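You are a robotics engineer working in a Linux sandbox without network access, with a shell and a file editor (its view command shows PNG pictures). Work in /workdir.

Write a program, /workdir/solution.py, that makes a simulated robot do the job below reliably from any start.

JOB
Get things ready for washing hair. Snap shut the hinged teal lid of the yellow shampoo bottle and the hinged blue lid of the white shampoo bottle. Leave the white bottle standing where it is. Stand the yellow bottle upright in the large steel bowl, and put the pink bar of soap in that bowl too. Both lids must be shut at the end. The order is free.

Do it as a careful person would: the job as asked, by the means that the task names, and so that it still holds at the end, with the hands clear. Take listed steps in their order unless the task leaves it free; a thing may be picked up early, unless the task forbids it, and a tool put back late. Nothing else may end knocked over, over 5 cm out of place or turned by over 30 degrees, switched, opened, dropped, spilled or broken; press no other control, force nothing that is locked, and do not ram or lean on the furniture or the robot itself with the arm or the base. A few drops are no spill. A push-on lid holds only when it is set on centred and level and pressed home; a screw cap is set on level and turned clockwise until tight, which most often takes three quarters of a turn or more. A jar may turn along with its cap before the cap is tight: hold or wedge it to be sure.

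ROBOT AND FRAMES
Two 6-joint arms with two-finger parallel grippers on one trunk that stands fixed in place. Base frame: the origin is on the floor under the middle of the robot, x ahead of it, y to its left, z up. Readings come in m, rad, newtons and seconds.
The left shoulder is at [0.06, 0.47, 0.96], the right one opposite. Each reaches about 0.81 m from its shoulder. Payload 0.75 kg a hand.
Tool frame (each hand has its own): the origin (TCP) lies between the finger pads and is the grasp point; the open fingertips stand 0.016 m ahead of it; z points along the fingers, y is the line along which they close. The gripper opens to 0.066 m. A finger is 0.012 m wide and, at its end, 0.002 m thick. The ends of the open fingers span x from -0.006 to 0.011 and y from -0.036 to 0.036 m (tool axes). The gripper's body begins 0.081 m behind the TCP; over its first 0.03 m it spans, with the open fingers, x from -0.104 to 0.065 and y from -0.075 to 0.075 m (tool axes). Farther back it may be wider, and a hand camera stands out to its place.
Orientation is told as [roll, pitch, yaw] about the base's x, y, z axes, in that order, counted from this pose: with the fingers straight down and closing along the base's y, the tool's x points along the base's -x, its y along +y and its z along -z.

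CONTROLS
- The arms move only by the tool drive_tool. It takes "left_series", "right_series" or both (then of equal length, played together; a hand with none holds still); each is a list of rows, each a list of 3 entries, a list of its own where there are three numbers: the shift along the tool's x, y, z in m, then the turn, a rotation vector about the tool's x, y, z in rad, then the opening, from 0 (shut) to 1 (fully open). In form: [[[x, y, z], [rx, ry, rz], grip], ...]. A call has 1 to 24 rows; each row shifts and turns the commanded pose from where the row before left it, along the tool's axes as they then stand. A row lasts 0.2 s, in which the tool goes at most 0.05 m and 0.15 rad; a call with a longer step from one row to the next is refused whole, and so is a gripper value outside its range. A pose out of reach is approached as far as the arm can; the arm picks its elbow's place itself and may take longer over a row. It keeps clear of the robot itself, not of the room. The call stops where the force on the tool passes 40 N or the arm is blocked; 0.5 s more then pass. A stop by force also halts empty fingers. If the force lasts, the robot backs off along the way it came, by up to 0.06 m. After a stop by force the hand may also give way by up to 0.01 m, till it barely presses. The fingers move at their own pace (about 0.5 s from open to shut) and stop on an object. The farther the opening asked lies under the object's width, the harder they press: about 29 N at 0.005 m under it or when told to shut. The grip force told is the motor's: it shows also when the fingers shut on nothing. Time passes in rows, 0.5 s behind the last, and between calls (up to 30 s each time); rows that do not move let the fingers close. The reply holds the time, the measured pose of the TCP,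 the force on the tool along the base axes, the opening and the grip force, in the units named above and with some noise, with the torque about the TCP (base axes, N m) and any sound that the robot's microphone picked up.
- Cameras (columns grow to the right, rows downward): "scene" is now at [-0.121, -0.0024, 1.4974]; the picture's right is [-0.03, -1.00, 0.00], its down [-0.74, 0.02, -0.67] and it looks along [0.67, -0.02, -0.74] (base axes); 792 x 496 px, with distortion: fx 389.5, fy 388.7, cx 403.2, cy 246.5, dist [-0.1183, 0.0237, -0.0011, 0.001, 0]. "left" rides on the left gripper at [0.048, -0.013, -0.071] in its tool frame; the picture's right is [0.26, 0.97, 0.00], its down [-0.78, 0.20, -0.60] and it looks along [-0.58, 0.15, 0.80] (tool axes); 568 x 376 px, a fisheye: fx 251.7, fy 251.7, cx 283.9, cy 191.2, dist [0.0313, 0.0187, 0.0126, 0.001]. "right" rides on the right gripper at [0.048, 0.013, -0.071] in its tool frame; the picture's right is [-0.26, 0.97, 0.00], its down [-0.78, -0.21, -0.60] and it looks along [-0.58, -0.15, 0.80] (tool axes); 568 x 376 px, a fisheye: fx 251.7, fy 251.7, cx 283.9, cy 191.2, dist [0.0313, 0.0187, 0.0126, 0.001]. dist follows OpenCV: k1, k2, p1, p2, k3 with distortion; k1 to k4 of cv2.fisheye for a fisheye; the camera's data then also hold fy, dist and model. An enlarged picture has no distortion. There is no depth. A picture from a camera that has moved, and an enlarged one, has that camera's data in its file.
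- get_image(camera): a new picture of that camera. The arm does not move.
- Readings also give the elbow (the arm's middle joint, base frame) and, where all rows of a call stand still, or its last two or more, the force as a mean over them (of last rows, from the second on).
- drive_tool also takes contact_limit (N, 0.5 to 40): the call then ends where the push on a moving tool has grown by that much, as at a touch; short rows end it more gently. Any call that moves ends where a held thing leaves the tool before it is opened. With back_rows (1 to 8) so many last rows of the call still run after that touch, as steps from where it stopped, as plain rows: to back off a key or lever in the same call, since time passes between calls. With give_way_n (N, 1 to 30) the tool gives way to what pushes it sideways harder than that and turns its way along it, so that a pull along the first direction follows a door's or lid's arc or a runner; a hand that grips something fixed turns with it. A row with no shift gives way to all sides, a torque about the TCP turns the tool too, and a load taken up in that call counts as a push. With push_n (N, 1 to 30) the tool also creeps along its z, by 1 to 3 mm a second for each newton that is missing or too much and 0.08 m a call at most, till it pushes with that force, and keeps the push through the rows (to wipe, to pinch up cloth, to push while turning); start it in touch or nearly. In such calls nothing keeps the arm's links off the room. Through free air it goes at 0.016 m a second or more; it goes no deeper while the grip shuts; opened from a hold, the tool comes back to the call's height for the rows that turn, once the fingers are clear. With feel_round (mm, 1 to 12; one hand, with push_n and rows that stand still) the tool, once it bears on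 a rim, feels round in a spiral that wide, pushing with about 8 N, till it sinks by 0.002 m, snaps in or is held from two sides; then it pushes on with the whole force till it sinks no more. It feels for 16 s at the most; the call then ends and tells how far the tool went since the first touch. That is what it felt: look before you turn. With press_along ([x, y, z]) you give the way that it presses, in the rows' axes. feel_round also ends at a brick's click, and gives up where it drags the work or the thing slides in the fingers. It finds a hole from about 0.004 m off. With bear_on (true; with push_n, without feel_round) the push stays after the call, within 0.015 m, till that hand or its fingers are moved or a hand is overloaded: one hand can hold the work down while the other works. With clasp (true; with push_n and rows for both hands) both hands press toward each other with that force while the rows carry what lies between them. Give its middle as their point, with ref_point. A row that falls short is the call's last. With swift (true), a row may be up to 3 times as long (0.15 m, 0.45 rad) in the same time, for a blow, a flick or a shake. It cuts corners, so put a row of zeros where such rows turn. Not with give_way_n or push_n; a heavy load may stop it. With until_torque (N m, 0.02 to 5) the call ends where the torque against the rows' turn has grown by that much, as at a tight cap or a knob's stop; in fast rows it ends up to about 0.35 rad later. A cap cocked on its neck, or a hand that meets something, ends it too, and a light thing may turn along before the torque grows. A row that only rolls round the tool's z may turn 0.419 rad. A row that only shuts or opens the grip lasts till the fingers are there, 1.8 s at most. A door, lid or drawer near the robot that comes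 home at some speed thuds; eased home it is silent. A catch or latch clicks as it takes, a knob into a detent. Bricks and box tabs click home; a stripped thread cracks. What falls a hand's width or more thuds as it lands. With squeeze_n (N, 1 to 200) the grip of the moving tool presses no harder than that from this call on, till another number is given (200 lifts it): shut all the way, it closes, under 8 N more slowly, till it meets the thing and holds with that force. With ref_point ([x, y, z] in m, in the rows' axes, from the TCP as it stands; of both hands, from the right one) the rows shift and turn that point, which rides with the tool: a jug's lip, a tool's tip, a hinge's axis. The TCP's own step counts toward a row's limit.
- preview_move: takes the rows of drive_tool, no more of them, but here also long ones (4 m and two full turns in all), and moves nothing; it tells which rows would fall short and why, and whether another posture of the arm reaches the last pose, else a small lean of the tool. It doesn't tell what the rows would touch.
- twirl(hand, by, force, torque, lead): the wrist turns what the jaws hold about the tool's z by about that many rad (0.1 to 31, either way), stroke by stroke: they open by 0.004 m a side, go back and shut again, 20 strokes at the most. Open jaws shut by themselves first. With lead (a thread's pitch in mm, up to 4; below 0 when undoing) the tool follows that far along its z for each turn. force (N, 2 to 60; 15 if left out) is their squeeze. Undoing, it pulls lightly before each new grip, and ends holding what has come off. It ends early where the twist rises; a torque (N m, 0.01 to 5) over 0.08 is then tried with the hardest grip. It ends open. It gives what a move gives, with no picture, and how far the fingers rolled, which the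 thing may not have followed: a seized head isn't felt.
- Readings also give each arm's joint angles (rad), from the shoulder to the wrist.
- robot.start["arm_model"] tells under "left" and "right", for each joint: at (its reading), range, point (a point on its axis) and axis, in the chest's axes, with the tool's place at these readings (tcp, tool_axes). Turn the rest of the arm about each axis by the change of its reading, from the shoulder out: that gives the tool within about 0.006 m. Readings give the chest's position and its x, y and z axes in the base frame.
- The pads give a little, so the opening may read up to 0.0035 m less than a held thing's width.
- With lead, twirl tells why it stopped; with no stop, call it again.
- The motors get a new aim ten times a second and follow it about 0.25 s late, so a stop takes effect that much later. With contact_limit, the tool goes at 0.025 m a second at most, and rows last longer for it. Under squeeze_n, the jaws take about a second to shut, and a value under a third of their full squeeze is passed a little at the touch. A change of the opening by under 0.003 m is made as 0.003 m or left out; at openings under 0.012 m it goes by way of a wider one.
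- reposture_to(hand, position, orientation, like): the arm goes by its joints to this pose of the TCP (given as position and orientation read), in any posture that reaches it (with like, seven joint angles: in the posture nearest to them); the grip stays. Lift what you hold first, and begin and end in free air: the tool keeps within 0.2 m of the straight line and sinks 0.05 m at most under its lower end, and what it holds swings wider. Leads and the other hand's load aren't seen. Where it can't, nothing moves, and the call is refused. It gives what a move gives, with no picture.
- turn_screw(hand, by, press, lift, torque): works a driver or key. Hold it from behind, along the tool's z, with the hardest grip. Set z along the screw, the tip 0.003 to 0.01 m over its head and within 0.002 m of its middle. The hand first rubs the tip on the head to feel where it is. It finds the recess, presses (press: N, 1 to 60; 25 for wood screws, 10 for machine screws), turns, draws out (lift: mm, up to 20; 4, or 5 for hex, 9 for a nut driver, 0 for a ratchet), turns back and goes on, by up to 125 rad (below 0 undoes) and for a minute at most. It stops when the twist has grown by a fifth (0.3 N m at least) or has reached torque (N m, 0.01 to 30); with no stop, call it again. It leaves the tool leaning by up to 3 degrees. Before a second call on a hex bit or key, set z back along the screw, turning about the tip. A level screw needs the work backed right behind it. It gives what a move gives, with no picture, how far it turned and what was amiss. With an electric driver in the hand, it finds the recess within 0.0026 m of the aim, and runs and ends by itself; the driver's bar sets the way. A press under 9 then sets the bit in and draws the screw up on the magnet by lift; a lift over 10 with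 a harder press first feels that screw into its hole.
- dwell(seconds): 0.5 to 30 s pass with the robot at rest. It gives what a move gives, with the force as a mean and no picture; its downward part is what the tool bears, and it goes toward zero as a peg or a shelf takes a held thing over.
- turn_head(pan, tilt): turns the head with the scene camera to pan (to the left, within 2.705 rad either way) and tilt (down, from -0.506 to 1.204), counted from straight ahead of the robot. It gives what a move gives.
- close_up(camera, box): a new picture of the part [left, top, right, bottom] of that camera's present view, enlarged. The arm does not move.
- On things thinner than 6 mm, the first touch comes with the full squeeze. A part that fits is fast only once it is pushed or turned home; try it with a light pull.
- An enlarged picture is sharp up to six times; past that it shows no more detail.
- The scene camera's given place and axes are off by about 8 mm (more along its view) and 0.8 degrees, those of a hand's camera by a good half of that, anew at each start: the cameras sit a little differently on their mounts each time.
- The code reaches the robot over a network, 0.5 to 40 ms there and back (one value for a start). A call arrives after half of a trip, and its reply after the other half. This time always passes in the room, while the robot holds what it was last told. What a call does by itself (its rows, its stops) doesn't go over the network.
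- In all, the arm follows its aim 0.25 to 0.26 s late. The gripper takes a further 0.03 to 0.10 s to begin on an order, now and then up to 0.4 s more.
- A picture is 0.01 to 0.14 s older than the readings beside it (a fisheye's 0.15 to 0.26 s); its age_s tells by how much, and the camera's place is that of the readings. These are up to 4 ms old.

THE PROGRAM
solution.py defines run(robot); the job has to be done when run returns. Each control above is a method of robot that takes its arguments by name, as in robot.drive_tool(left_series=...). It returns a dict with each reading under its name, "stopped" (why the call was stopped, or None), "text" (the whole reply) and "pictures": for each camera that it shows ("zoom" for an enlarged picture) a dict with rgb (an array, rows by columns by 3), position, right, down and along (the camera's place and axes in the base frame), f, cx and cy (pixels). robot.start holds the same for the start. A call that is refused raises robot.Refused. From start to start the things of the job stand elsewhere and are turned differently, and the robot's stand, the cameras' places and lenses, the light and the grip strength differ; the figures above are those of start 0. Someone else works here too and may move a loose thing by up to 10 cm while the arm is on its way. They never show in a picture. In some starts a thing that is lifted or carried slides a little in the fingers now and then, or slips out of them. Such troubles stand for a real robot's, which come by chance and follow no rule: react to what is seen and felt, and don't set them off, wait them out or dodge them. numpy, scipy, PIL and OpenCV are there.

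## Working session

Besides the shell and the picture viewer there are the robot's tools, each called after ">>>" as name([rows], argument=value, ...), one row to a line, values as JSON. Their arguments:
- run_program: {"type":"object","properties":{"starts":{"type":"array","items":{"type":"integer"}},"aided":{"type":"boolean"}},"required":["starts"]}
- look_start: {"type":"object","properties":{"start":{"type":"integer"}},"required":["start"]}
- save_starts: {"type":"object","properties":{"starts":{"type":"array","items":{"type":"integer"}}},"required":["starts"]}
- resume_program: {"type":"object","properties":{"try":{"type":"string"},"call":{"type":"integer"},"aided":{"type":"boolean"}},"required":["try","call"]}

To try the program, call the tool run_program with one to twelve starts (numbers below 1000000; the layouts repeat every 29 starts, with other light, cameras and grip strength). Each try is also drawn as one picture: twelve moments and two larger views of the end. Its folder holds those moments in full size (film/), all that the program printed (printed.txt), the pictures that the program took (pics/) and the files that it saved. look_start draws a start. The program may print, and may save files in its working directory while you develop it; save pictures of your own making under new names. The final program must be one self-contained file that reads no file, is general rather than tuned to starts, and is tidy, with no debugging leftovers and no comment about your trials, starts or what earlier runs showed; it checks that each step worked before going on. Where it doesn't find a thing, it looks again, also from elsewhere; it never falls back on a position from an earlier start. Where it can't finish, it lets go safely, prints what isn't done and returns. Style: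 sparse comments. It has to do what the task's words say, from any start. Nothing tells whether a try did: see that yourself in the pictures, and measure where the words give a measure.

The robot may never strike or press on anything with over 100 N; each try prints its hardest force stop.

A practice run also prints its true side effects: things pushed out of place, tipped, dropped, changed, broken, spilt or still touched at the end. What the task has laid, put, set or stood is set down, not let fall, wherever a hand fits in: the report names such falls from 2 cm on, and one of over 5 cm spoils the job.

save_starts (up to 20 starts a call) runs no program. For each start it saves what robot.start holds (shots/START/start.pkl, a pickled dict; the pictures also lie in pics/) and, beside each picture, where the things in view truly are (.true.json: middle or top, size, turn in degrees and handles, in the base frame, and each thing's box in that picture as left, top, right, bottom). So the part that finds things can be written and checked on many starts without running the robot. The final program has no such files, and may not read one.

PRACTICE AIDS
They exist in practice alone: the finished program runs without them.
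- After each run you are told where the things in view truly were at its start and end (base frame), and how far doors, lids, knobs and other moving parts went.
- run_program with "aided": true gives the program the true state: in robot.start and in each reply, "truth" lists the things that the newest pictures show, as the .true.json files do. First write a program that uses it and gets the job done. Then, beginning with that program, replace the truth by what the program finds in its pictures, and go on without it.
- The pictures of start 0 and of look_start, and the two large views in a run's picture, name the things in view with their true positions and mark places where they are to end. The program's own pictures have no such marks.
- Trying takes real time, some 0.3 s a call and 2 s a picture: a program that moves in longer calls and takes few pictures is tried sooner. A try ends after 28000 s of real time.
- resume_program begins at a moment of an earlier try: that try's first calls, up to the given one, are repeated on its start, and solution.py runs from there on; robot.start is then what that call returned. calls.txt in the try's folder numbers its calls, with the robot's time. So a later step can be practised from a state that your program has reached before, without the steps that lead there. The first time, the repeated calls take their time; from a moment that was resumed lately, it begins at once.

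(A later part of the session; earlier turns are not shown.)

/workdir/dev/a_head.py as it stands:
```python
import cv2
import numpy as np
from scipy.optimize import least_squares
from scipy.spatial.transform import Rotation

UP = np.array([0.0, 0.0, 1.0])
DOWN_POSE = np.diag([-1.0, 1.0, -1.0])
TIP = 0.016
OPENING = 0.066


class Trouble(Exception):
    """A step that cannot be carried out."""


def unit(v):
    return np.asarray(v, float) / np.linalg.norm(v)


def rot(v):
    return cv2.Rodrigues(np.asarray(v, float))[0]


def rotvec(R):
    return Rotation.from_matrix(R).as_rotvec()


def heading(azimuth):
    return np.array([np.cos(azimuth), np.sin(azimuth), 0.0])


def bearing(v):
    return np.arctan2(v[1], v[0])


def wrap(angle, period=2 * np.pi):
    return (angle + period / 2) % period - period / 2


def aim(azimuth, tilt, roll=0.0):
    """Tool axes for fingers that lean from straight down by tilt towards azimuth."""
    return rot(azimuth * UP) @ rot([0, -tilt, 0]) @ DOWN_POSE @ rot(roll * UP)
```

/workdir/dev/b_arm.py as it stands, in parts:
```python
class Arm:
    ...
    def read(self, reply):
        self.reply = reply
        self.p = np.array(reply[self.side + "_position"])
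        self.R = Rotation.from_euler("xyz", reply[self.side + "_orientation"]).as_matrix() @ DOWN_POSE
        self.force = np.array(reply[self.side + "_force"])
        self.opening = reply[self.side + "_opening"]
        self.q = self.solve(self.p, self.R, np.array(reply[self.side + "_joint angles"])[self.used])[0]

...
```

```bash
cd /workdir
cat > dev/lay.py <<'EOF'
import json, numpy as np
def layout(s):
    T = {}
    for c in ('left', 'right', 'scene'):
        for t in json.load(open(f'/workdir/shots/{s}/pics/000_{c}.true.json'))['things']: T[t['name']] = t
    return T
if __name__ == '__main__':
  rows = []
  for s in range(29):
    T = layout(s); B = np.array(T['steel mixing bowl']['centre'][:2]); S = np.array(T['bar of soap']['centre'][:2]); Y = np.array(T['junior shampoo bottle']['centre'][:2]); W = np.array(T['shampoo bottle flip lid']['pivot'][:2]) + [.021, 0]
    l, r = np.array([.06, .47]), np.array([.06, -.47]); n = np.linalg.norm
    rows.append((n(B-l), n(B-r), s, n(S-l), n(Y-l), n(W-r), n(W-B), n(S-B), n(Y-B), n(S-Y), B[0]-(W[0]-.2)))
  for r in sorted(rows): print('Dl %.3f Dr %.3f s %2d  soap %.2f Y %.2f W %.2f | W-B %.2f S-B %.2f Y-B %.2f S-Y %.2f edge %.2f' % r)
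EOF
python dev/lay.py
```

```text
Dl 0.614 Dr 0.667 s  7  soap 0.36 Y 0.49 W 0.55 | W-B 0.23 S-B 0.31 Y-B 0.29 S-Y 0.13 edge 0.16
Dl 0.621 Dr 0.634 s 26  soap 0.47 Y 0.45 W 0.52 | W-B 0.25 S-B 0.22 Y-B 0.32 S-Y 0.11 edge 0.15
Dl 0.623 Dr 0.694 s  8  soap 0.37 Y 0.58 W 0.55 | W-B 0.24 S-B 0.35 Y-B 0.23 S-Y 0.22 edge 0.19
Dl 0.630 Dr 0.711 s 19  soap 0.41 Y 0.50 W 0.59 | W-B 0.25 S-B 0.27 Y-B 0.23 S-Y 0.10 edge 0.16
Dl 0.633 Dr 0.617 s 23  soap 0.37 Y 0.51 W 0.52 | W-B 0.24 S-B 0.31 Y-B 0.24 S-Y 0.14 edge 0.14
Dl 0.644 Dr 0.692 s 17  soap 0.44 Y 0.57 W 0.59 | W-B 0.23 S-B 0.25 Y-B 0.20 S-Y 0.13 edge 0.15
Dl 0.647 Dr 0.542 s  2  soap 0.37 Y 0.52 W 0.46 | W-B 0.23 S-B 0.32 Y-B 0.33 S-Y 0.17 edge 0.14
Dl 0.657 Dr 0.531 s 16  soap 0.42 Y 0.52 W 0.46 | W-B 0.22 S-B 0.26 Y-B 0.39 S-Y 0.23 edge 0.14
Dl 0.658 Dr 0.658 s 14  soap 0.53 Y 0.51 W 0.52 | W-B 0.24 S-B 0.23 Y-B 0.38 S-Y 0.15 edge 0.19
Dl 0.658 Dr 0.658 s 15  soap 0.46 Y 0.59 W 0.52 | W-B 0.24 S-B 0.22 Y-B 0.20 S-Y 0.14 edge 0.19
Dl 0.658 Dr 0.573 s 12  soap 0.55 Y 0.48 W 0.52 | W-B 0.20 S-B 0.24 Y-B 0.39 S-Y 0.15 edge 0.13
Dl 0.662 Dr 0.655 s  0  soap 0.49 Y 0.48 W 0.57 | W-B 0.24 S-B 0.24 Y-B 0.33 S-Y 0.10 edge 0.14
Dl 0.662 Dr 0.458 s 20  soap 0.43 Y 0.40 W 0.39 | W-B 0.23 S-B 0.27 Y-B 0.39 S-Y 0.14 edge 0.13
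Dl 0.663 Dr 0.631 s 24  soap 0.47 Y 0.39 W 0.52 | W-B 0.22 S-B 0.23 Y-B 0.35 S-Y 0.12 edge 0.17
Dl 0.671 Dr 0.658 s  6  soap 0.46 Y 0.53 W 0.57 | W-B 0.24 S-B 0.24 Y-B 0.31 S-Y 0.15 edge 0.15
Dl 0.672 Dr 0.583 s 10  soap 0.46 Y 0.55 W 0.50 | W-B 0.24 S-B 0.27 Y-B 0.29 S-Y 0.11 edge 0.14
Dl 0.675 Dr 0.569 s 11  soap 0.42 Y 0.48 W 0.46 | W-B 0.22 S-B 0.26 Y-B 0.39 S-Y 0.22 edge 0.18
Dl 0.676 Dr 0.618 s  3  soap 0.46 Y 0.56 W 0.57 | W-B 0.21 S-B 0.35 Y-B 0.39 S-Y 0.12 edge 0.12
Dl 0.680 Dr 0.639 s  9  soap 0.51 Y 0.59 W 0.57 | W-B 0.22 S-B 0.21 Y-B 0.37 S-Y 0.21 edge 0.14
Dl 0.696 Dr 0.614 s 27  soap 0.48 Y 0.59 W 0.55 | W-B 0.24 S-B 0.31 Y-B 0.35 S-Y 0.13 edge 0.13
Dl 0.706 Dr 0.639 s 25  soap 0.51 Y 0.61 W 0.55 | W-B 0.25 S-B 0.28 Y-B 0.36 S-Y 0.16 edge 0.16
Dl 0.710 Dr 0.605 s  1  soap 0.46 Y 0.56 W 0.55 | W-B 0.23 S-B 0.34 Y-B 0.27 S-Y 0.11 edge 0.14
Dl 0.728 Dr 0.583 s 13  soap 0.48 Y 0.55 W 0.55 | W-B 0.20 S-B 0.32 Y-B 0.39 S-Y 0.14 edge 0.13
Dl 0.728 Dr 0.661 s 21  soap 0.52 Y 0.61 W 0.55 | W-B 0.24 S-B 0.21 Y-B 0.27 S-Y 0.19 edge 0.19
Dl 0.729 Dr 0.706 s 18  soap 0.45 Y 0.61 W 0.61 | W-B 0.22 S-B 0.36 Y-B 0.30 S-Y 0.15 edge 0.17
Dl 0.732 Dr 0.637 s 28  soap 0.59 Y 0.58 W 0.55 | W-B 0.22 S-B 0.24 Y-B 0.36 S-Y 0.12 edge 0.17
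Dl 0.737 Dr 0.606 s  4  soap 0.53 Y 0.62 W 0.55 | W-B 0.20 S-B 0.21 Y-B 0.32 S-Y 0.21 edge 0.15
Dl 0.737 Dr 0.416 s  5  soap 0.46 Y 0.57 W 0.37 | W-B 0.25 S-B 0.28 Y-B 0.33 S-Y 0.22 edge 0.14
Dl 0.758 Dr 0.623 s 22  soap 0.54 Y 0.55 W 0.58 | W-B 0.25 S-B 0.25 Y-B 0.36 S-Y 0.14 edge 0.13
```

```bash
cd /workdir
python - <<'EOF'
import pickle, cv2, numpy as np
ims=[]
for s in (2,4,7,8,20,22):
    d=pickle.load(open(f'runs/011_start{s}/shape.pkl','rb'))
    im=d['Yall']['rgb']; h,w=im.shape[:2]
    ims.append(im[:, w//2-130:w//2+130])
    print(s, d['T']['junior shampoo bottle'], d['Yall']['f'])
cv2.imwrite('pics/a.png', np.hstack(ims)[:,:,::-1])
EOF
```

```text
2 {'name': 'junior shampoo bottle', 'centre': [0.527, 0.245, 0.947], 'size': [0.076, 0.044, 0.195], 'yaw': -76.0, 'tilt': 0, 'foot_top_z': [0.85, 1.045]} 1487.8
4 {'name': 'junior shampoo bottle', 'centre': [0.62, 0.213, 0.947], 'size': [0.076, 0.044, 0.195], 'yaw': -22.0, 'tilt': 0, 'foot_top_z': [0.85, 1.045]} 1595.4
7 {'name': 'junior shampoo bottle', 'centre': [0.525, 0.322, 0.947], 'size': [0.076, 0.044, 0.195], 'yaw': 26.0, 'tilt': 0, 'foot_top_z': [0.85, 1.045]} 1505.6
8 {'name': 'junior shampoo bottle', 'centre': [0.608, 0.267, 0.947], 'size': [0.076, 0.044, 0.195], 'yaw': 59.0, 'tilt': 0, 'foot_top_z': [0.85, 1.045]} 1608.8
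20 {'name': 'junior shampoo bottle', 'centre': [0.402, 0.265, 0.947], 'size': [0.076, 0.044, 0.195], 'yaw': -95.0, 'tilt': 0, 'foot_top_z': [0.85, 1.045]} 1343.7
22 {'name': 'junior shampoo bottle', 'centre': [0.568, 0.26, 0.947], 'size': [0.076, 0.044, 0.195], 'yaw': 135.0, 'tilt': 0, 'foot_top_z': [0.85, 1.045]} 1543.8
```

View /workdir/pics/a.png

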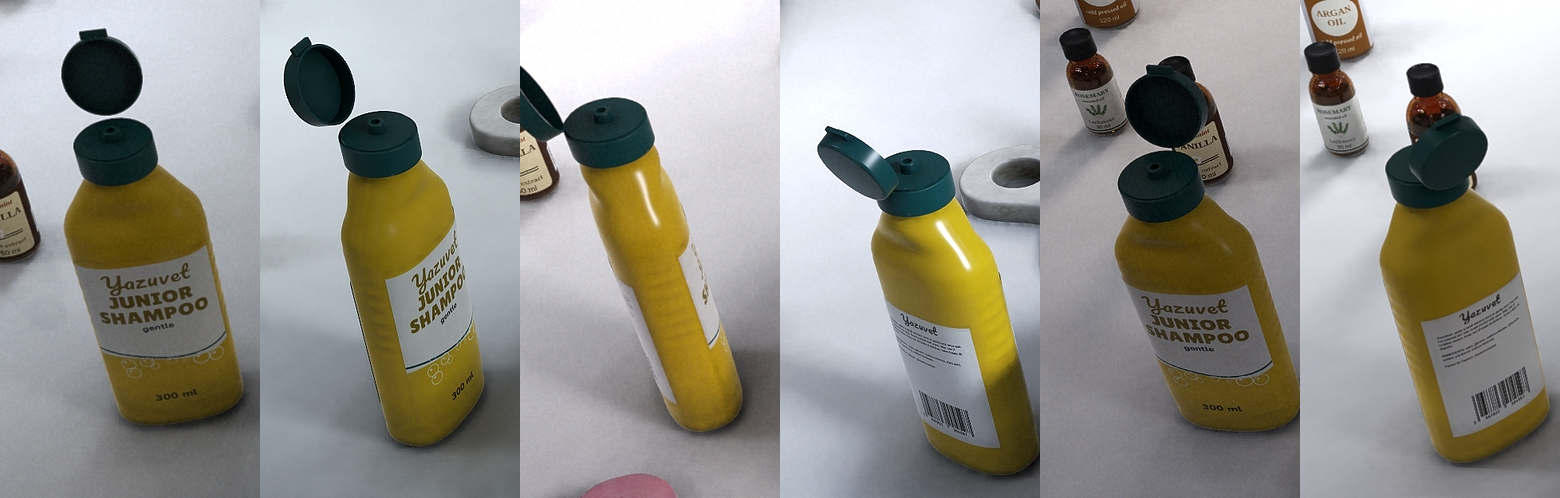

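```bash
cd /workdir; cat > dev/c_view.py <<'EOF'
# Hue range in degrees, least saturation and least brightness, after white balance.
COLOURS = {"yellow": (38, 62, 0.38, 0.10), "teal": (158, 202, 0.20, 0.045),
           "blue": (210, 235, 0.33, 0.10), "pink": (322, 358, 0.17, 0.15)}


class View:
    """A picture with its camera."""

    def __init__(self, picture, shift=0.0):
        self.position = np.array(picture["position"], float) + shift
        self.axes = Rotation.from_matrix([picture[k] for k in ("right", "down", "along")]).as_matrix()
        f = picture["f"]
        self.K = np.array([[f, 0, picture["cx"]], [0, picture.get("fy", f), picture["cy"]], [0, 0, 1]], float)
        self.dist = np.array(picture.get("dist", np.zeros(5)), float)
        self.fisheye = picture.get("model") == "fisheye"
        rgb = cv2.GaussianBlur(picture["rgb"].astype(np.float32) / 255, (0, 0), 0.8)
        self.size = np.array(rgb.shape[1::-1])
        top, low = rgb.max(2), rgb.min(2)
        grey = rgb[(top > 0.25) & (top < 0.97) & (low > 0.72 * top)]
        cast = np.median(grey / grey.mean(1, keepdims=True), 0) if len(grey) > 500 else np.ones(3)
        self.rgb = rgb / cast.astype(np.float32)
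        self.hsv = cv2.cvtColor(self.rgb, cv2.COLOR_RGB2HSV)

    def project(self, points):
        local = ((np.reshape(points, (-1, 3)) - self.position) @ self.axes.T)[None]
        local[..., 2] = np.maximum(local[..., 2], 1e-4)
        model = cv2.fisheye if self.fisheye else cv2
        return model.projectPoints(local, np.zeros(3), np.zeros(3), self.K, self.dist)[0].reshape(-1, 2)

    def rays(self, pixels):
        model = cv2.fisheye if self.fisheye else cv2
        flat = model.undistortPoints(np.reshape(pixels, (-1, 1, 2)).astype(float), self.K, self.dist)[:, 0]
        rays = np.c_[flat, np.ones(len(flat))] @ self.axes
        return rays / np.linalg.norm(rays, axis=1, keepdims=True)

    def at_height(self, pixels, z):
        rays = self.rays(pixels)
        return self.position + rays * ((z - self.position[2]) / np.minimum(rays[:, 2:], -0.02))

    def scale(self, point):
        """Pixels to a metre at that point."""
        return self.K[0, 0] / np.linalg.norm(point - self.position)

    def sample(self, image, pixels):
        pixels = pixels.astype(np.float32)
        return cv2.remap(image, pixels[..., 0], pixels[..., 1], cv2.INTER_LINEAR, borderMode=cv2.BORDER_REPLICATE)

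    def mask(self, colour):
        low, high, saturation, value = COLOURS[colour]
        h, s, v = cv2.split(self.hsv)
        mask = ((h > low) & (h < high) & (s > saturation) & (v > value)).astype(np.uint8)
        square = np.ones((3, 3), np.uint8)
        return cv2.morphologyEx(cv2.morphologyEx(mask, cv2.MORPH_CLOSE, square), cv2.MORPH_OPEN, square)

    def blobs(self, colour):
        """Middles and areas of the patches of a colour, largest first."""
        _, _, stats, middles = cv2.connectedComponentsWithStats(self.mask(colour))
        return [(middles[i], stats[i, 4]) for i in 1 + np.argsort(-stats[1:, 4])]

    def outline(self, colour, point, radius, count=160):
        """Rays to the edges of the patches of a colour that lie about a point."""
        mask = self.mask(colour)
        soft = cv2.GaussianBlur(mask.astype(np.float32), (0, 0), 1.5)
        slope = np.dstack(np.gradient(soft)[::-1])
        toward = point - self.position
        reach = np.cos(np.arctan(radius / np.linalg.norm(toward)))
        pieces = [c[:, 0] for c in cv2.findContours(mask, cv2.RETR_EXTERNAL, cv2.CHAIN_APPROX_NONE)[0]
                  if cv2.contourArea(c) > (0.008 * self.scale(point)) ** 2]
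        pieces = [c for c in pieces if (self.rays(c) @ unit(toward)).max() > reach]
        if not pieces:
            return np.zeros((0, 3))
        edge = np.vstack(pieces)
        edge = edge[np.all((edge > 4) & (edge < self.size - 5), axis=1)]
        if len(edge) < 12:
            return np.zeros((0, 3))
        edge = edge[np.linspace(0, len(edge) - 1, min(count, len(edge))).astype(int)]
        out = -slope[edge[:, 1], edge[:, 0]]
        out /= np.linalg.norm(out, axis=1, keepdims=True) + 1e-9
        steps = np.arange(-3, 4.01, 0.5)
        profile = self.sample(self.rgb, edge[:, None] + steps[:, None] * out[:, None])
        change = np.linalg.norm(np.diff(profile, axis=1), axis=2) ** 3 + 1e-12
        offset = change @ (steps[1:] - 0.25) / change.sum(1)
        open_air = profile[:, -1].max(1) > 0.16
        return self.rays(edge + offset[:, None] * out)[open_air] if open_air.any() else np.zeros((0, 3))


def slab(*rings):
    """Corner points of a convex body from rings (height, half depth, half width, squareness)."""
    angle = np.linspace(0, 2 * np.pi, 32, endpoint=False)
    circle = np.c_[np.cos(angle), np.sin(angle)]
    return np.vstack([np.c_[np.sign(circle) * np.abs(circle) ** (2 / n) * [a, b], np.full(32, z)]
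                      for z, a, b, n in rings])


def outside(points, corners):
    """Signed distance of plane points from the convex hull of corners."""
    hull = corners[cv2.convexHull(corners.astype(np.float32), returnPoints=False)[:, 0]]
    side = np.roll(hull, -1, 0) - hull
    normal = side[:, ::-1] * [1, -1] / (np.linalg.norm(side, axis=1, keepdims=True) + 1e-12)
    return (points @ normal.T - np.sum(hull * normal, 1)).max(1)


def misfit(view, rays, parts, point):
    """How far, in metres at point, each ray passes outside the union of the convex parts."""
    along = unit(point - view.position)
    across = unit(np.cross(view.axes[1], along))
    frame = np.c_[across, np.cross(along, across), along]

    def flat(vectors):
        local = vectors @ frame
        return local[:, :2] / np.maximum(local[:, 2:], 0.005) * np.linalg.norm(point - view.position)

    return np.min([outside(flat(rays), flat(part - view.position)) for part in parts], 0)


EOF
cat > dev/fitshape.py <<'EOF'
import pickle, sys
exec(open('dev/a_head.py').read()); exec(open('dev/c_view.py').read())
np.set_printoptions(precision=4, suppress=True, linewidth=200)
D = [pickle.load(open(f'runs/011_start{s}/shape.pkl', 'rb')) for s in (2, 4, 7, 8, 20, 22)]
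def cap_parts(s, ang):
    r, h, rl, g, t, tab, tw, t0, t1, cx = s
    cap = slab((-h, r, r, 2), (0, r, r, 2))
    lid = slab((g, rl, rl, 2), (t, rl, rl, 2)) + [cx, 0, 0]
    tb = np.array([[x, y, z] for x in (.015, tab) for y in (-tw, tw) for z in (t0, t1)])
    piv = np.array([-.021, 0, .001]); R = rot([0, -ang, 0])
    return [cap, (lid - piv) @ R.T + piv, (tb - piv) @ R.T + piv]
def body_parts(s):
    n, z1, a2, b2, z2, a3, b3, z3, rn, a0, b0, zf, a1, b1 = s
    return [slab((-.195, a0, b0, n), (-.195 + zf, a1, b1, n), (z1, a1, b1, n), (z2, a2, b2, n), (z3, a3, b3, 2.4)), slab((z3, a3, b3, 2.4), (-.017, rn, rn, 2))]
def soap_parts(s):
    n, a0, b0, z0, a1, b1, z1, a2, b2 = s
    return [slab(*[(sg * z, a, b, n) for sg in (-1, 1) for z, a, b in ((z0, a0, b0), (z1, a1, b1), (.015, a2, b2))])]
def place(parts, p, yaw): return [q @ rot(yaw * UP).T + p for q in parts]
def draw(view, parts, rays, name):
    im = (np.clip(view.rgb, 0, 1) ** .6 * 255).astype(np.uint8)[:, :, ::-1].copy()
    for q in parts: cv2.polylines(im, [cv2.convexHull((view.project(q) * 16).astype(np.int32))], True, (0, 0, 255), 1, cv2.LINE_AA, 4)
    for r in rays:
        for u in view.project(view.position + r): cv2.circle(im, tuple(np.round(u).astype(int)), 1, (0, 255, 0), -1)
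    return im
if __name__ == '__main__':
    obs = []
    for d in D:
        T = d['T']
        for key, col, nm, ang in (('Y', 'teal', 'junior shampoo bottle flip lid', 110), ('W', 'blue', 'shampoo bottle flip lid', 100), ('Yall', 'teal', 'junior shampoo bottle flip lid', 110)):
            if nm in T: u = np.cross(UP, unit(T[nm]['axis'])); p = np.array(T[nm]['pivot']) + .021 * u - [0, 0, .001]
            else:
                Y = T['junior shampoo bottle']; u = heading(np.radians(Y['yaw'] - 90)); p = np.r_[Y['centre'][:2], 1.045]
            v = View(d[key]); obs.append(dict(v=v, p=p, yaw=bearing(u), ang=np.radians(ang), rays=v.outline(col, p + [0, 0, .015], .035), key=key, body=v.outline('yellow', p - [0, 0, .1], .08, 300) if key == 'Yall' else None))
    sc = np.array([.0205, .016, .0205, .001, .01, .025, .007, .004, .007, 0]); sb = np.array([3, -.06, .021, .034, -.045, .019, .022, -.025, .018, .019, .035, .004, .022, .038])
    def res(x, sc, sb, o):
        p = o['p'] + x[:3]; r = [misfit(o['v'], o['rays'], place(cap_parts(sc, o['ang']), p, o['yaw'] + x[3]), o['p'])]
        if o['body'] is not None: r.append(misfit(o['v'], o['body'], place(body_parts(sb), p, o['yaw'] + x[3]), o['p']))
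        return np.r_[np.concatenate(r), x[2] * .3, x[3] * .03]
    X = []
    for o in obs:
        x = np.zeros(4)
        for f in (.02, .004, .001): x = least_squares(res, x, args=(sc, sb, o), loss='cauchy', f_scale=f, x_scale=[1, 1, 1, 30]).x
        X.append(x); print(o['key'], x, np.median(np.abs(res(x, sc, sb, o))))
    def allres(z):
        return np.concatenate([res(z[24 + 4 * i:28 + 4 * i], z[:10], z[10:24], o) for i, o in enumerate(obs)] + [(z[11:24] - sb[1:]) * .1])
    z = np.r_[sc, sb, np.ravel(X)]
    z = least_squares(allres, z, loss='cauchy', f_scale=.0005, x_scale='jac', max_nfev=30).x
    print('cap', z[:10]); print('body', z[10:24]); print(z[24:].reshape(-1, 4)); print(np.median(np.abs(allres(z))))
    ims = []
    for i, o in enumerate(obs):
        x = z[24 + 4 * i:28 + 4 * i]; parts = cap_parts(z[:10], o['ang']) + (body_parts(z[10:24]) if o['body'] is not None else [])
        im = draw(o['v'], place(parts, o['p'] + x[:3], o['yaw'] + x[3]), [o['rays']] + ([o['body']] if o['body'] is not None else []), '')
        ims.append(im[:, 396 - 150:396 + 150])
    cv2.imwrite('pics/a.png', np.vstack([np.hstack(ims[k::3]) for k in (2, 0)]))
    # soap
    obs = []
    for d in D:
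        S = d['T']['bar of soap']; v = View(d['S']); p = np.array(S['centre']); obs.append(dict(v=v, p=p, yaw=np.radians(S['yaw']), rays=v.outline('pink', p, .03)))
    ss = np.array([3.5, .0435, .0285, .004, .041, .026, .011, .034, .02])
    def res(x, ss, o): return np.r_[misfit(o['v'], o['rays'], place(soap_parts(ss), o['p'] + x[:3], o['yaw'] + x[3]), o['p']), x[2] * .3, x[3] * .03]
    X = []
    for o in obs:
        x = np.zeros(4)
        for f in (.02, .004, .001): x = least_squares(res, x, args=(ss, o), loss='cauchy', f_scale=f, x_scale=[1, 1, 1, 30]).x
        X.append(x)
    def allres(z): return np.concatenate([res(z[9 + 4 * i:13 + 4 * i], z[:9], o) for i, o in enumerate(obs)] + [(z[1:9] - ss[1:]) * .1])
    z = least_squares(allres, np.r_[ss, np.ravel(X)], loss='cauchy', f_scale=.0005, x_scale='jac', max_nfev=30).x
    print('soap', z[:9]); print(z[9:].reshape(-1, 4)); print(np.median(np.abs(allres(z))))
EOF
time python dev/fitshape.py
```

```text
Y [ 0.0252  0.0068 -0.0095  0.0129] 0.00017901239425920437
W [ 0.0061  0.0004  0.0002 -0.0394] 0.0002261835045881573
Yall [ 0.021   0.0056 -0.0065  0.0014] 0.00034968158736460933
Y [ 0.0152  0.0014  0.0005 -0.0405] 0.0002301484863241332
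W [ 0.0044 -0.0038  0.0099 -0.0364] 0.00014444726606635712
Yall [0.014  0.0004 0.0013 0.0212] 0.0005960306994293478
Y [ 0.0206  0.0139  0.0047 -0.0656] 0.00020929060434428381
W [-0.0012  0.0028  0.0172 -0.0254] 0.00014186326520248052
Yall [ 0.0131  0.0103  0.0099 -0.0396] 0.0005647313018112034
Y [ 0.0574  0.0111 -0.0511 -0.2706] 0.000990715890639066
W [-0.0096 -0.0054  0.0002 -0.0587] 0.00028924729131525606
Yall [ 0.0074 -0.0055 -0.0187 -0.044 ] 0.0011949488829683097
Y [ 0.0189  0.006  -0.029   0.0441] 0.00016589055425111768
W [ 0.0002 -0.0001 -0.0084 -0.0622] 0.0003685609937996784
Yall [ 0.0096  0.0012 -0.0209 -0.0288] 0.0008683106620176878
Y [ 0.025   0.0049 -0.025   0.0135] 0.0003054926925316129
W [-0.0004 -0.0024 -0.0097 -0.0453] 0.00022544764470993316
Yall [ 0.0079 -0.0013 -0.013   0.0054] 0.0007266717639792808
cap [ 0.0206  0.0153  0.0207 -0.001   0.009   0.0253  0.0069  0.0015  0.0042  0.0009]
body [ 2.7625 -0.0567  0.0207  0.0369 -0.0488  0.0198  0.0314 -0.0407  0.0167  0.0218  0.0351  0.0019  0.0221  0.0385]
[[ 0.0235  0.0063 -0.0087  0.0022]
 [ 0.018  -0.0053 -0.0103  0.0011]
 [ 0.026   0.0075 -0.0101 -0.0036]
 [ 0.016   0.0016 -0.0003  0.0057]
 [ 0.0177 -0.0093  0.0001 -0.0006]
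 [ 0.0177  0.0019 -0.0012  0.0176]
 [ 0.0096  0.0089  0.0119 -0.0109]
 [ 0.0129 -0.0012  0.0061  0.0055]
 [ 0.0154  0.0118  0.008   0.0008]
 [ 0.0192 -0.0009 -0.0268 -0.0335]
 [ 0.0054 -0.0098 -0.012  -0.0268]
 [ 0.015  -0.0027 -0.024  -0.0114]
 [ 0.0173  0.0052 -0.0278  0.0116]
 [ 0.0119 -0.0073 -0.0198 -0.0143]
 [ 0.0146  0.0034 -0.0252 -0.0088]
 [ 0.0183  0.0021 -0.0208 -0.0099]
 [ 0.015  -0.0094 -0.0206 -0.0079]
 [ 0.0155  0.0017 -0.0189  0.0086]]
0.00019714904315760486
soap [4.3525 0.0407 0.0264 0.007  0.0434 0.0168 0.0078 0.0364 0.0154]
[[ 0.0104  0.0029  0.0002 -0.0135]
 [ 0.0042 -0.0034  0.0074  0.0054]
 [-0.0075 -0.0016  0.0291 -0.0179]
 [ 0.0009 -0.0073 -0.0165  0.0089]
 [ 0.0025 -0.003  -0.0137  0.0035]
 [ 0.0026 -0.0027 -0.0096 -0.0166]]
0.00011790125395174517
real	0m28.023s
user	0m31.375s
sys	0m0.402s
```

View /workdir/pics/a.png

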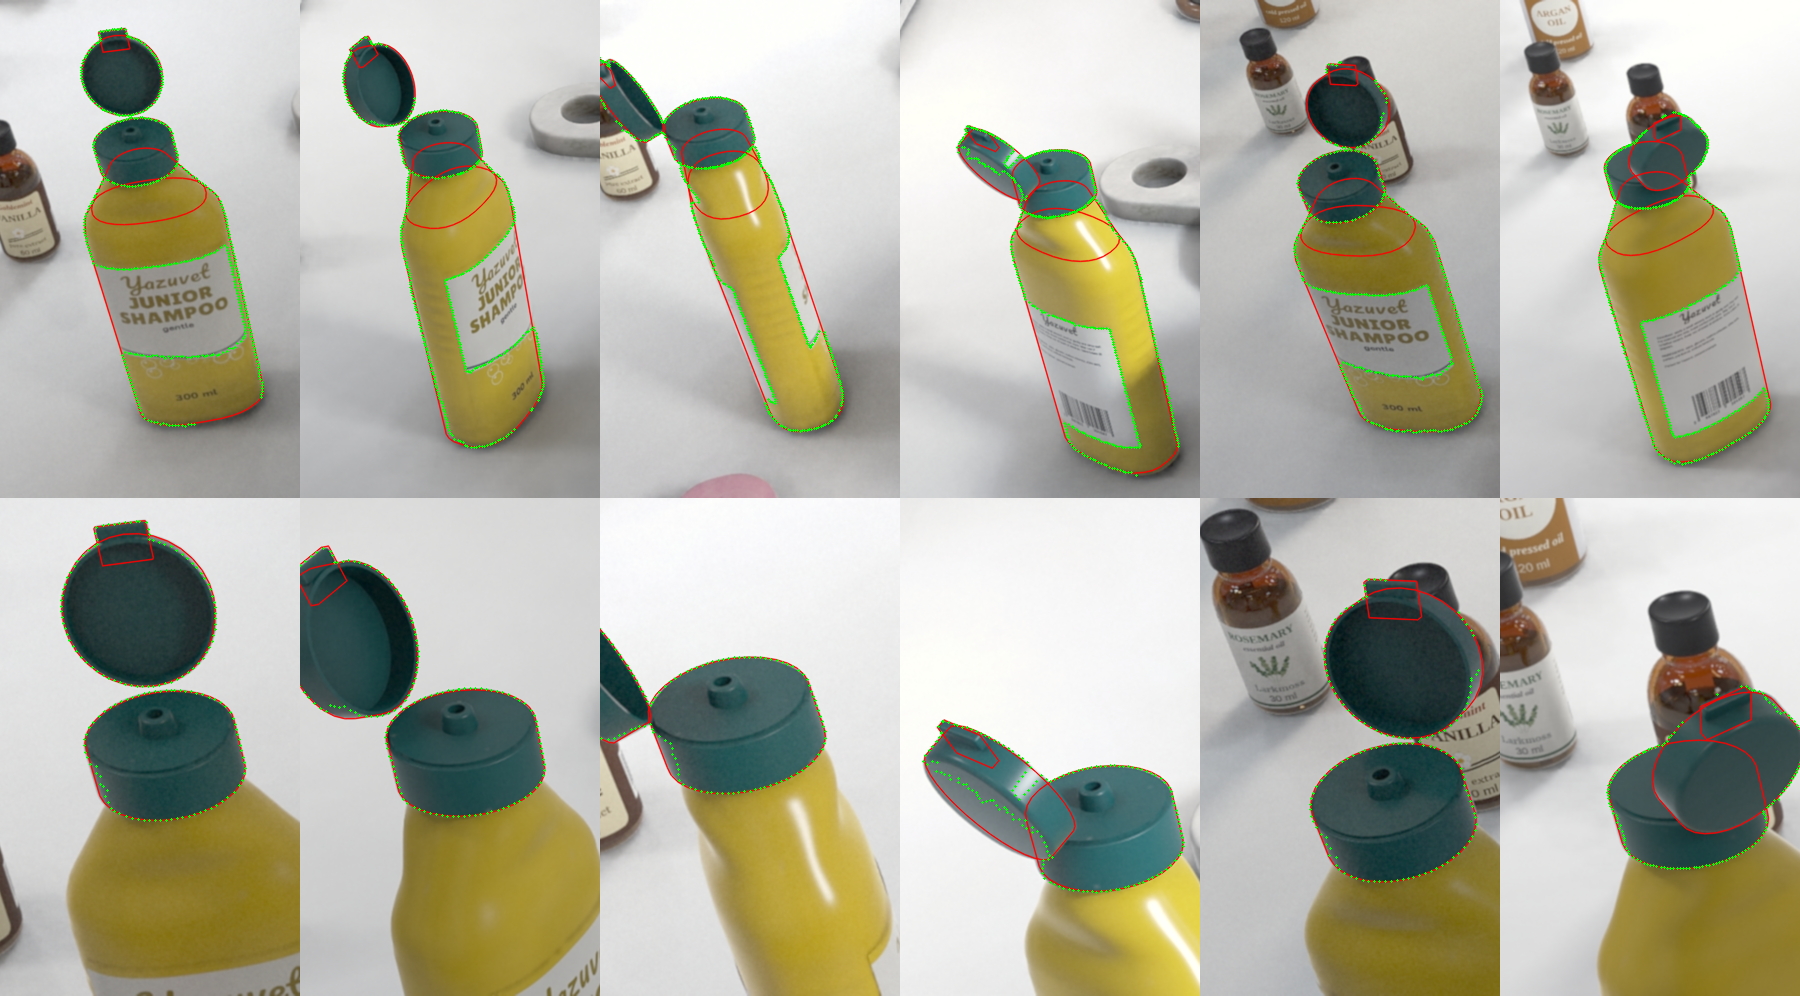

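```bash
cd /workdir; python - <<'EOF'
import pickle, cv2, numpy as np
ims=[]
for s in (2,4,7,8,20,22):
    d=pickle.load(open(f'runs/011_start{s}/shape.pkl','rb'))
    ims.append(d['B']['rgb'][:, 96:696])
cv2.imwrite('pics/a.png', np.vstack([np.hstack(ims[:3]),np.hstack(ims[3:])])[:,:,::-1])
EOF
```

```text
(no output)
```

View /workdir/pics/a.png

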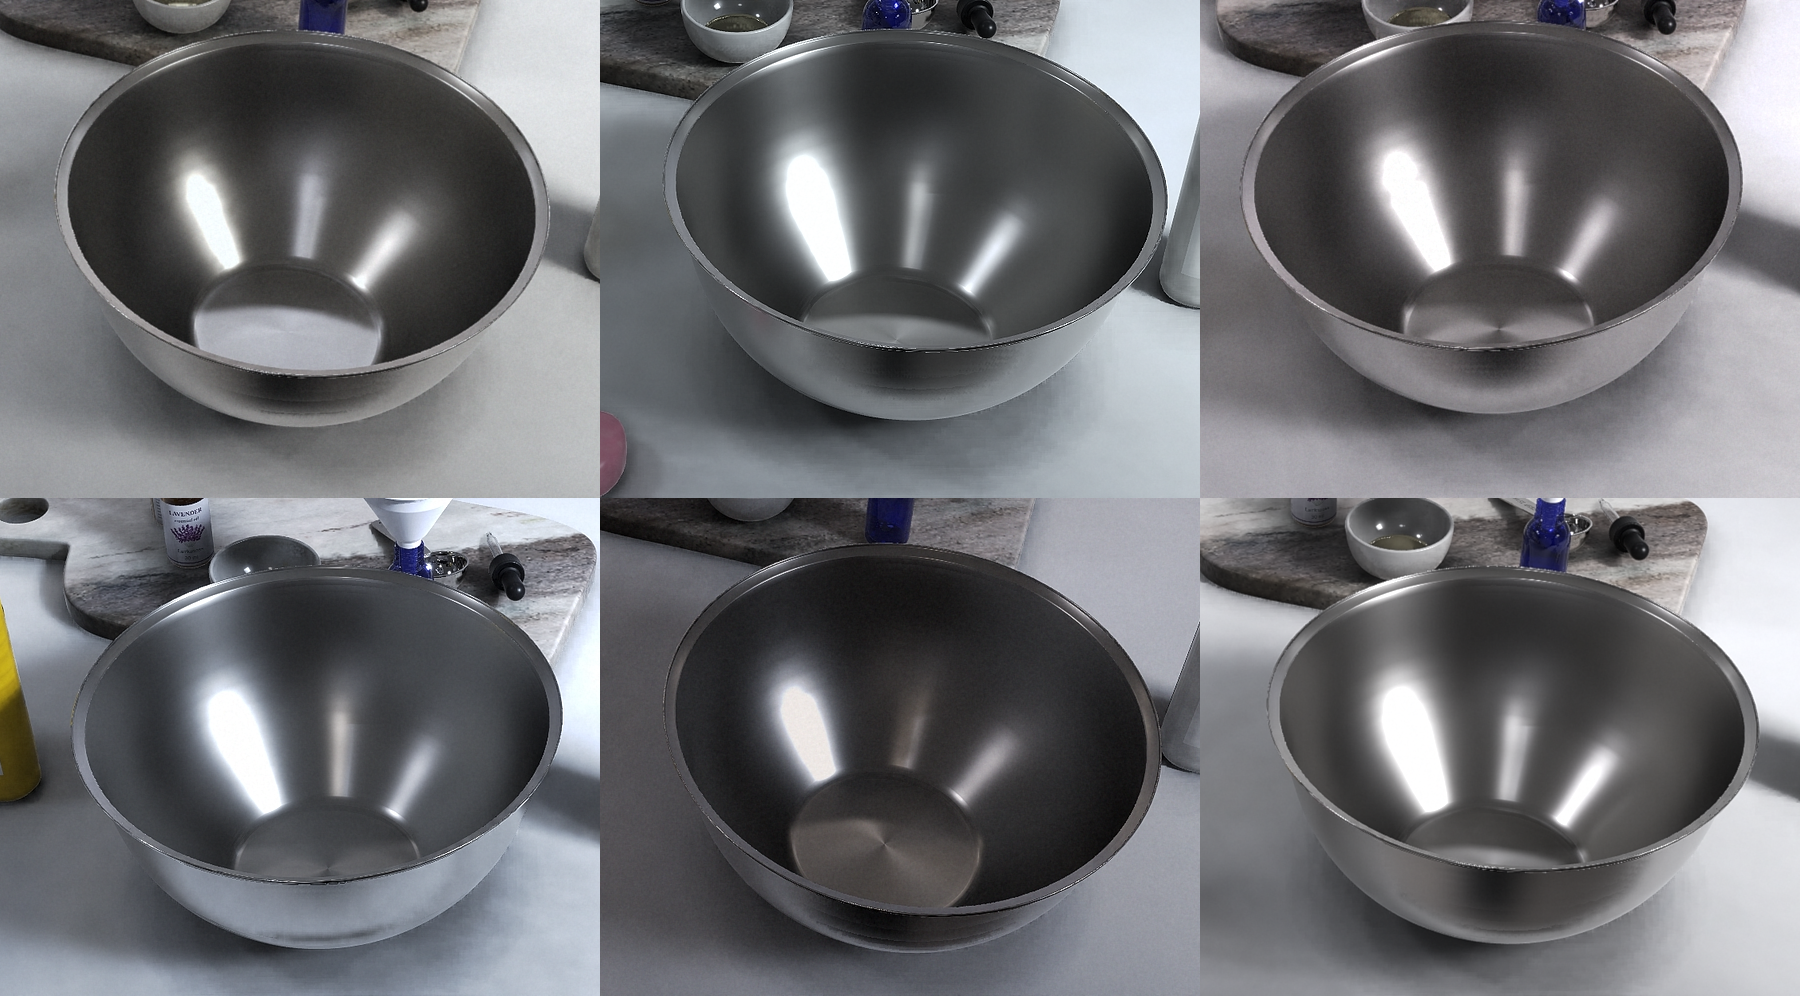

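```bash
cd /workdir; python - <<'EOF'
s=open('dev/c_view.py').read()
old=s[s.index("    def project(self, points):"):s.index("    def rays(self")]
new='''    def project(self, points):
        x, y, z = np.moveaxis((points - self.position) @ self.axes.T, -1, 0)
        k = self.dist
        if self.fisheye:
            r = np.hypot(x, y) + 1e-9
            t = np.arctan2(r, z)
            gain = t * np.polyval([k[3], k[2], k[1], k[0], 1], t * t) / r
            u, v = x * gain, y * gain
        else:
            x, y = x / np.maximum(z, 1e-3), y / np.maximum(z, 1e-3)
            r2 = x * x + y * y
            gain = np.polyval([k[4], k[1], k[0], 1], r2) + 2 * k[2] * y + 2 * k[3] * x
            u, v = x * gain + k[3] * r2, y * gain + k[2] * r2
        return np.stack([u, v], -1) * np.diag(self.K)[:2] + self.K[:2, 2]

'''
open('dev/c_view.py','w').write(s.replace(old,new))
EOF
cat > dev/fitbowl.py <<'EOF'
import pickle, sys, time
exec(open('dev/a_head.py').read()); exec(open('dev/c_view.py').read())
np.set_printoptions(precision=4, suppress=True, linewidth=200)
D = [pickle.load(open(f'runs/011_start{s}/shape.pkl', 'rb')) for s in (2, 4, 7, 8, 20, 22)]
ANG = np.linspace(0, 2 * np.pi, 90, endpoint=False); CIRCLE = np.c_[np.cos(ANG), np.sin(ANG), 0 * ANG]
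def slopes(view, blur):
    light = cv2.GaussianBlur(np.log(view.rgb.mean(2) + .05), (0, 0), blur)
    return np.dstack(np.gradient(light)[::-1]) * blur
def edge(view, g, centres, r, dz):
    px = view.project(centres[:, None] + CIRCLE * r + dz * UP)
    t = np.roll(px, 1, 1) - np.roll(px, -1, 1); t /= np.linalg.norm(t, axis=2, keepdims=True)
    s = view.sample(g, px)
    e = np.abs(s[..., 0] * t[..., 1] - s[..., 1] * t[..., 0]) - np.abs(np.sum(s * t, 2))
    return np.tanh(e / .05).mean(1)
def search(view, c, spread, rings):
    along = unit(c - view.position); across = unit(np.cross(along, UP)); F = np.array([across, np.cross(along, across), along * 3])
    G = np.stack(np.meshgrid(*[np.arange(-4, 5)] * 3), -1).reshape(-1, 3) @ F
    step = spread / 4
    while step > .0002:
        g = slopes(view, max(.7, .5 * step * view.scale(c)))
        C = c + step * G; sc = sum(edge(view, g, C, r, dz) for r, dz in rings); c = C[sc.argmax()]; step /= 2.5
    return c, sc.max()
ims = []
for d in D:
    B = np.array(d['T']['steel mixing bowl']['centre']); B[2] = .975
    v = View(d['scene']); t0 = time.time()
    X, Y = np.meshgrid(np.arange(.25, .8, .005), np.arange(-.4, .3, .005)); C = np.c_[X.ravel(), Y.ravel(), 0 * X.ravel() + .975]
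    sc = edge(v, slopes(v, 1.2), C, .126, 0); c0 = C[sc.argmax()]; far = np.linalg.norm(C - c0, axis=1) > .03
    v = View(d['B']); c, s = search(v, c0, .012, [(.1295, 0), (.123, -.003)])
    print(c0 - B, round(sc.max(), 2), round(sc[far].max(), 2), c - B, round(s, 2), round(time.time() - t0, 1), 'along', (c - B) @ unit(B - v.position))
    g = slopes(v, .7)
    rs = np.arange(.116, .134, .0005); zs = np.arange(-.012, .005, .0005)
    M = np.array([[edge(v, g, c[None], r, z)[0] for r in rs] for z in zs]); ims.append(cv2.resize(np.clip(M * 300, 0, 255).astype(np.uint8)[::-1], None, fx=8, fy=8, interpolation=0))
    rs2 = np.arange(.04, .065, .0005); zs2 = np.arange(-.135, -.11, .0005)
    M = np.array([[edge(v, g, c[None], r, z)[0] for r in rs2] for z in zs2]); i, j = np.unravel_index(M.argmax(), M.shape); print('   flat', rs2[j], zs2[i], M.max())
cv2.imwrite('pics/a.png', np.hstack(ims))
EOF
python dev/fitbowl.py
```

```text
[0.003 0.001 0.   ] 0.81 0.39 [0.0051 0.0015 0.0022] 1.54 0.4 along 0.0020478192183628224
   flat 0.056000000000000015 -0.1215 0.4230014301342467
[ 0.01  -0.007  0.   ] 0.84 0.43 [-0.002  -0.0022  0.0131] 1.32 0.3 along -0.009479831815298068
   flat 0.05050000000000001 -0.11099999999999999 0.29668123461322665
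[0.016 0.004 0.   ] 0.93 0.42 [0.0003 0.003  0.016 ] 1.41 0.3 along -0.010034192851907745
   flat 0.06050000000000002 -0.126 0.2546034112692579
[-0.01  -0.005  0.   ] 0.64 0.38 [-0.002  -0.0082 -0.0104] 1.28 0.3 along 0.004544549938157728
   flat 0.054500000000000014 -0.122 0.26733885448356143
[-0.007 -0.003  0.   ] 0.74 0.37 [ 0.003  -0.0021 -0.0129] 1.55 0.3 along 0.011727466519244641
   flat 0.056000000000000015 -0.1225 0.4754247673093919
[-0.006 -0.001  0.   ] 0.64 0.34 [ 0.005  -0.0038 -0.0125] 1.48 0.3 along 0.011942900237867614
   flat 0.056500000000000015 -0.129 0.32954267654742514
```

View /workdir/pics/a.png

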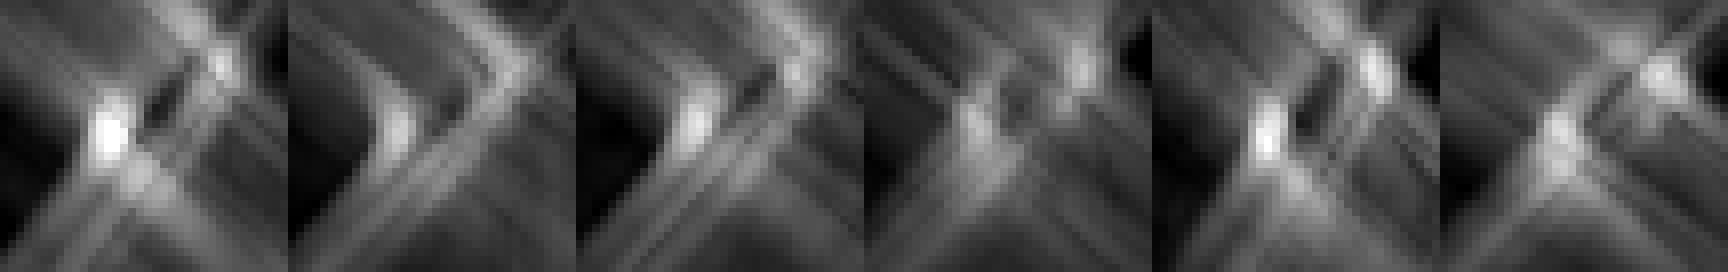

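```bash
cd /workdir; cat > dev/fitshape2.py <<'EOF'
exec(open('dev/fitshape.py').read().split("if __name__")[0])
OFF = np.array([[0.0051, 0.0015, 0.0022], [-0.002, -0.0022, 0.0131], [0.0003, 0.003, 0.016], [-0.002, -0.0082, -0.0104], [0.003, -0.0021, -0.0129], [0.005, -0.0038, -0.0125]])
def body_parts(s):
    n, z1, a2, b2, z2, a3, b3, z3, rn, a0, b0, zf, a1, b1, H = s
    return [slab((-H, a0, b0, n), (-H + zf, a1, b1, n), (z1, a1, b1, n), (z2, a2, b2, n), (z3, a3, b3, 2.4)), slab((z3, a3, b3, 2.4), (-.016, rn, rn, 2))]
def soap_parts(s):
    n, m, a, b, k = s
    return [slab(*[(.015 * z, a - k * (1 - (1 - abs(z) ** m) ** (1 / m)), b - k * (1 - (1 - abs(z) ** m) ** (1 / m)), n) for z in (-1, -.9, -.65, -.25, .25, .65, .9, 1)])]
obs = []
for d, off in zip(D, OFF):
    T = d['T']
    for key, col, nm, ang in (('Y', 'teal', 'junior shampoo bottle flip lid', 110), ('W', 'blue', 'shampoo bottle flip lid', 100), ('Yall', 'teal', 'junior shampoo bottle flip lid', 110)):
        if nm in T: u = np.cross(UP, unit(T[nm]['axis'])); p = np.array(T[nm]['pivot']) + .021 * u - [0, 0, .001]
        else:
            Y = T['junior shampoo bottle']; u = heading(np.radians(Y['yaw'] - 90)); p = np.r_[Y['centre'][:2], 1.045]
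        v = View(d[key], -off); obs.append(dict(v=v, p=p, yaw=bearing(u), ang=np.radians(ang), rays=v.outline(col, p + [0, 0, .015], .035), key=key, body=v.outline('yellow', p - [0, 0, .1], .08, 300) if key == 'Yall' else None))
sc = np.array([0.0203, 0.0151, 0.0204, -0.001, 0.009, 0.025, 0.0069, 0.0015, 0.0042, 0.0009]); sb = np.array([2.76, -0.0567, 0.0207, 0.0369, -0.0488, 0.0198, 0.0314, -0.0407, 0.0167, 0.02, 0.035, 0.003, 0.0218, 0.038, .192])
def res(x, sc, sb, o):
    p = o['p'] + x[:3]; r = [misfit(o['v'], o['rays'], place(cap_parts(sc, o['ang']), p, o['yaw'] + x[3]), o['p'])]
    if o['body'] is not None: r.append(misfit(o['v'], o['body'], place(body_parts(sb), p, o['yaw'] + x[3]), o['p']))
    al = x[:3] @ unit(p - o['v'].position)
    return np.r_[np.concatenate(r), [al * .06] * 60, x[3] * .03]
X = []
for o in obs:
    x = np.zeros(4)
    for f in (.004, .001): x = least_squares(res, x, args=(sc, sb, o), loss='cauchy', f_scale=f, x_scale=[1, 1, 1, 30]).x
    X.append(x)
def allres(z): return np.concatenate([res(z[25 + 4 * i:29 + 4 * i], z[:10], z[10:25], o) for i, o in enumerate(obs)] + [(z[11:25] - sb[1:]) * .1])
z = least_squares(allres, np.r_[sc, sb, np.ravel(X)], loss='cauchy', f_scale=.0005, x_scale='jac', max_nfev=25).x
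print('cap', z[:10]); print('body', z[10:25]); print(z[25:].reshape(-1, 4)); print(np.median(np.abs(allres(z))))
obs = []
for d, off in zip(D, OFF):
    S = d['T']['bar of soap']; v = View(d['S'], -off); p = np.array(S['centre']); obs.append(dict(v=v, p=p, yaw=np.radians(S['yaw']), rays=v.outline('pink', p, .03)))
ss = np.array([4, 2.5, .0435, .0285, .015])
def res(x, ss, o): return np.r_[misfit(o['v'], o['rays'], place(soap_parts(ss), o['p'] + x[:3], o['yaw'] + x[3]), o['p']), [x[:3] @ unit(o['p'] - o['v'].position) * .06] * 60, x[3] * .03]
X = []
for o in obs:
    x = np.zeros(4)
    for f in (.004, .001): x = least_squares(res, x, args=(ss, o), loss='cauchy', f_scale=f, x_scale=[1, 1, 1, 30]).x
    X.append(x)
def allres(z): return np.concatenate([res(z[5 + 4 * i:9 + 4 * i], z[:5], o) for i, o in enumerate(obs)])
z = least_squares(allres, np.r_[ss, np.ravel(X)], loss='cauchy', f_scale=.0005, x_scale='jac', max_nfev=30).x
print('soap', z[:5]); print(z[5:].reshape(-1, 4)); print(np.median(np.abs(allres(z))))
ims = [draw(o['v'], place(soap_parts(z[:5]), o['p'] + z[5 + 4 * i:8 + 4 * i], o['yaw'] + z[8 + 4 * i]), [o['rays']], '')[60:440, 196:596] for i, o in enumerate(obs)]
cv2.imwrite('pics/a.png', np.vstack([np.hstack(ims[:3]), np.hstack(ims[3:])]))
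EOF
time python dev/fitshape2.py
```

```text
cap [ 0.0202  0.0149  0.0202 -0.0016  0.0083  0.0241  0.0068  0.0007  0.0034  0.0003]
body [ 2.826  -0.0556  0.0201  0.0361 -0.0477  0.0196  0.031  -0.0403  0.016   0.0218  0.0328  0.0015  0.0216  0.0375  0.1901]
[[ 0.0019 -0.0013  0.0006 -0.    ]
 [-0.0009 -0.0002 -0.0021  0.0034]
 [ 0.004  -0.0004 -0.0006 -0.0049]
 [-0.0002 -0.0014 -0.0025  0.0107]
 [ 0.0013  0.0006 -0.0013 -0.0013]
 [ 0.0013 -0.0012 -0.0031  0.0233]
 [-0.0005  0.001   0.0024 -0.0032]
 [-0.0009 -0.0002 -0.0008  0.0083]
 [ 0.      0.0013  0.0022  0.0056]
 [-0.0008 -0.0003 -0.0022 -0.4054]
 [-0.0002  0.0008  0.0038 -0.0176]
 [-0.0003 -0.0006 -0.0024 -0.0182]
 [ 0.      0.0002 -0.0021  0.0071]
 [-0.0006  0.0006  0.001  -0.0058]
 [-0.0006 -0.0006 -0.0014 -0.0137]
 [-0.0002  0.0009  0.0007 -0.0046]
 [-0.0022  0.0001 -0.0005 -0.0019]
 [-0.0041  0.0001  0.0032  0.0123]]
0.00016060306434619032
soap [3.656  2.2358 0.0443 0.0279 0.0185]
[[ 0.0021 -0.      0.002  -0.0057]
 [ 0.0018 -0.0017 -0.001   0.0129]
 [-0.0023 -0.0011  0.0069 -0.0001]
 [ 0.0022  0.0005 -0.0054  0.013 ]
 [-0.0004 -0.0005 -0.0005  0.0106]
 [-0.0009  0.0017  0.0012 -0.0097]]
0.0002466023743001953
real	0m23.624s
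user	0m28.034s
sys	0m0.325s
```

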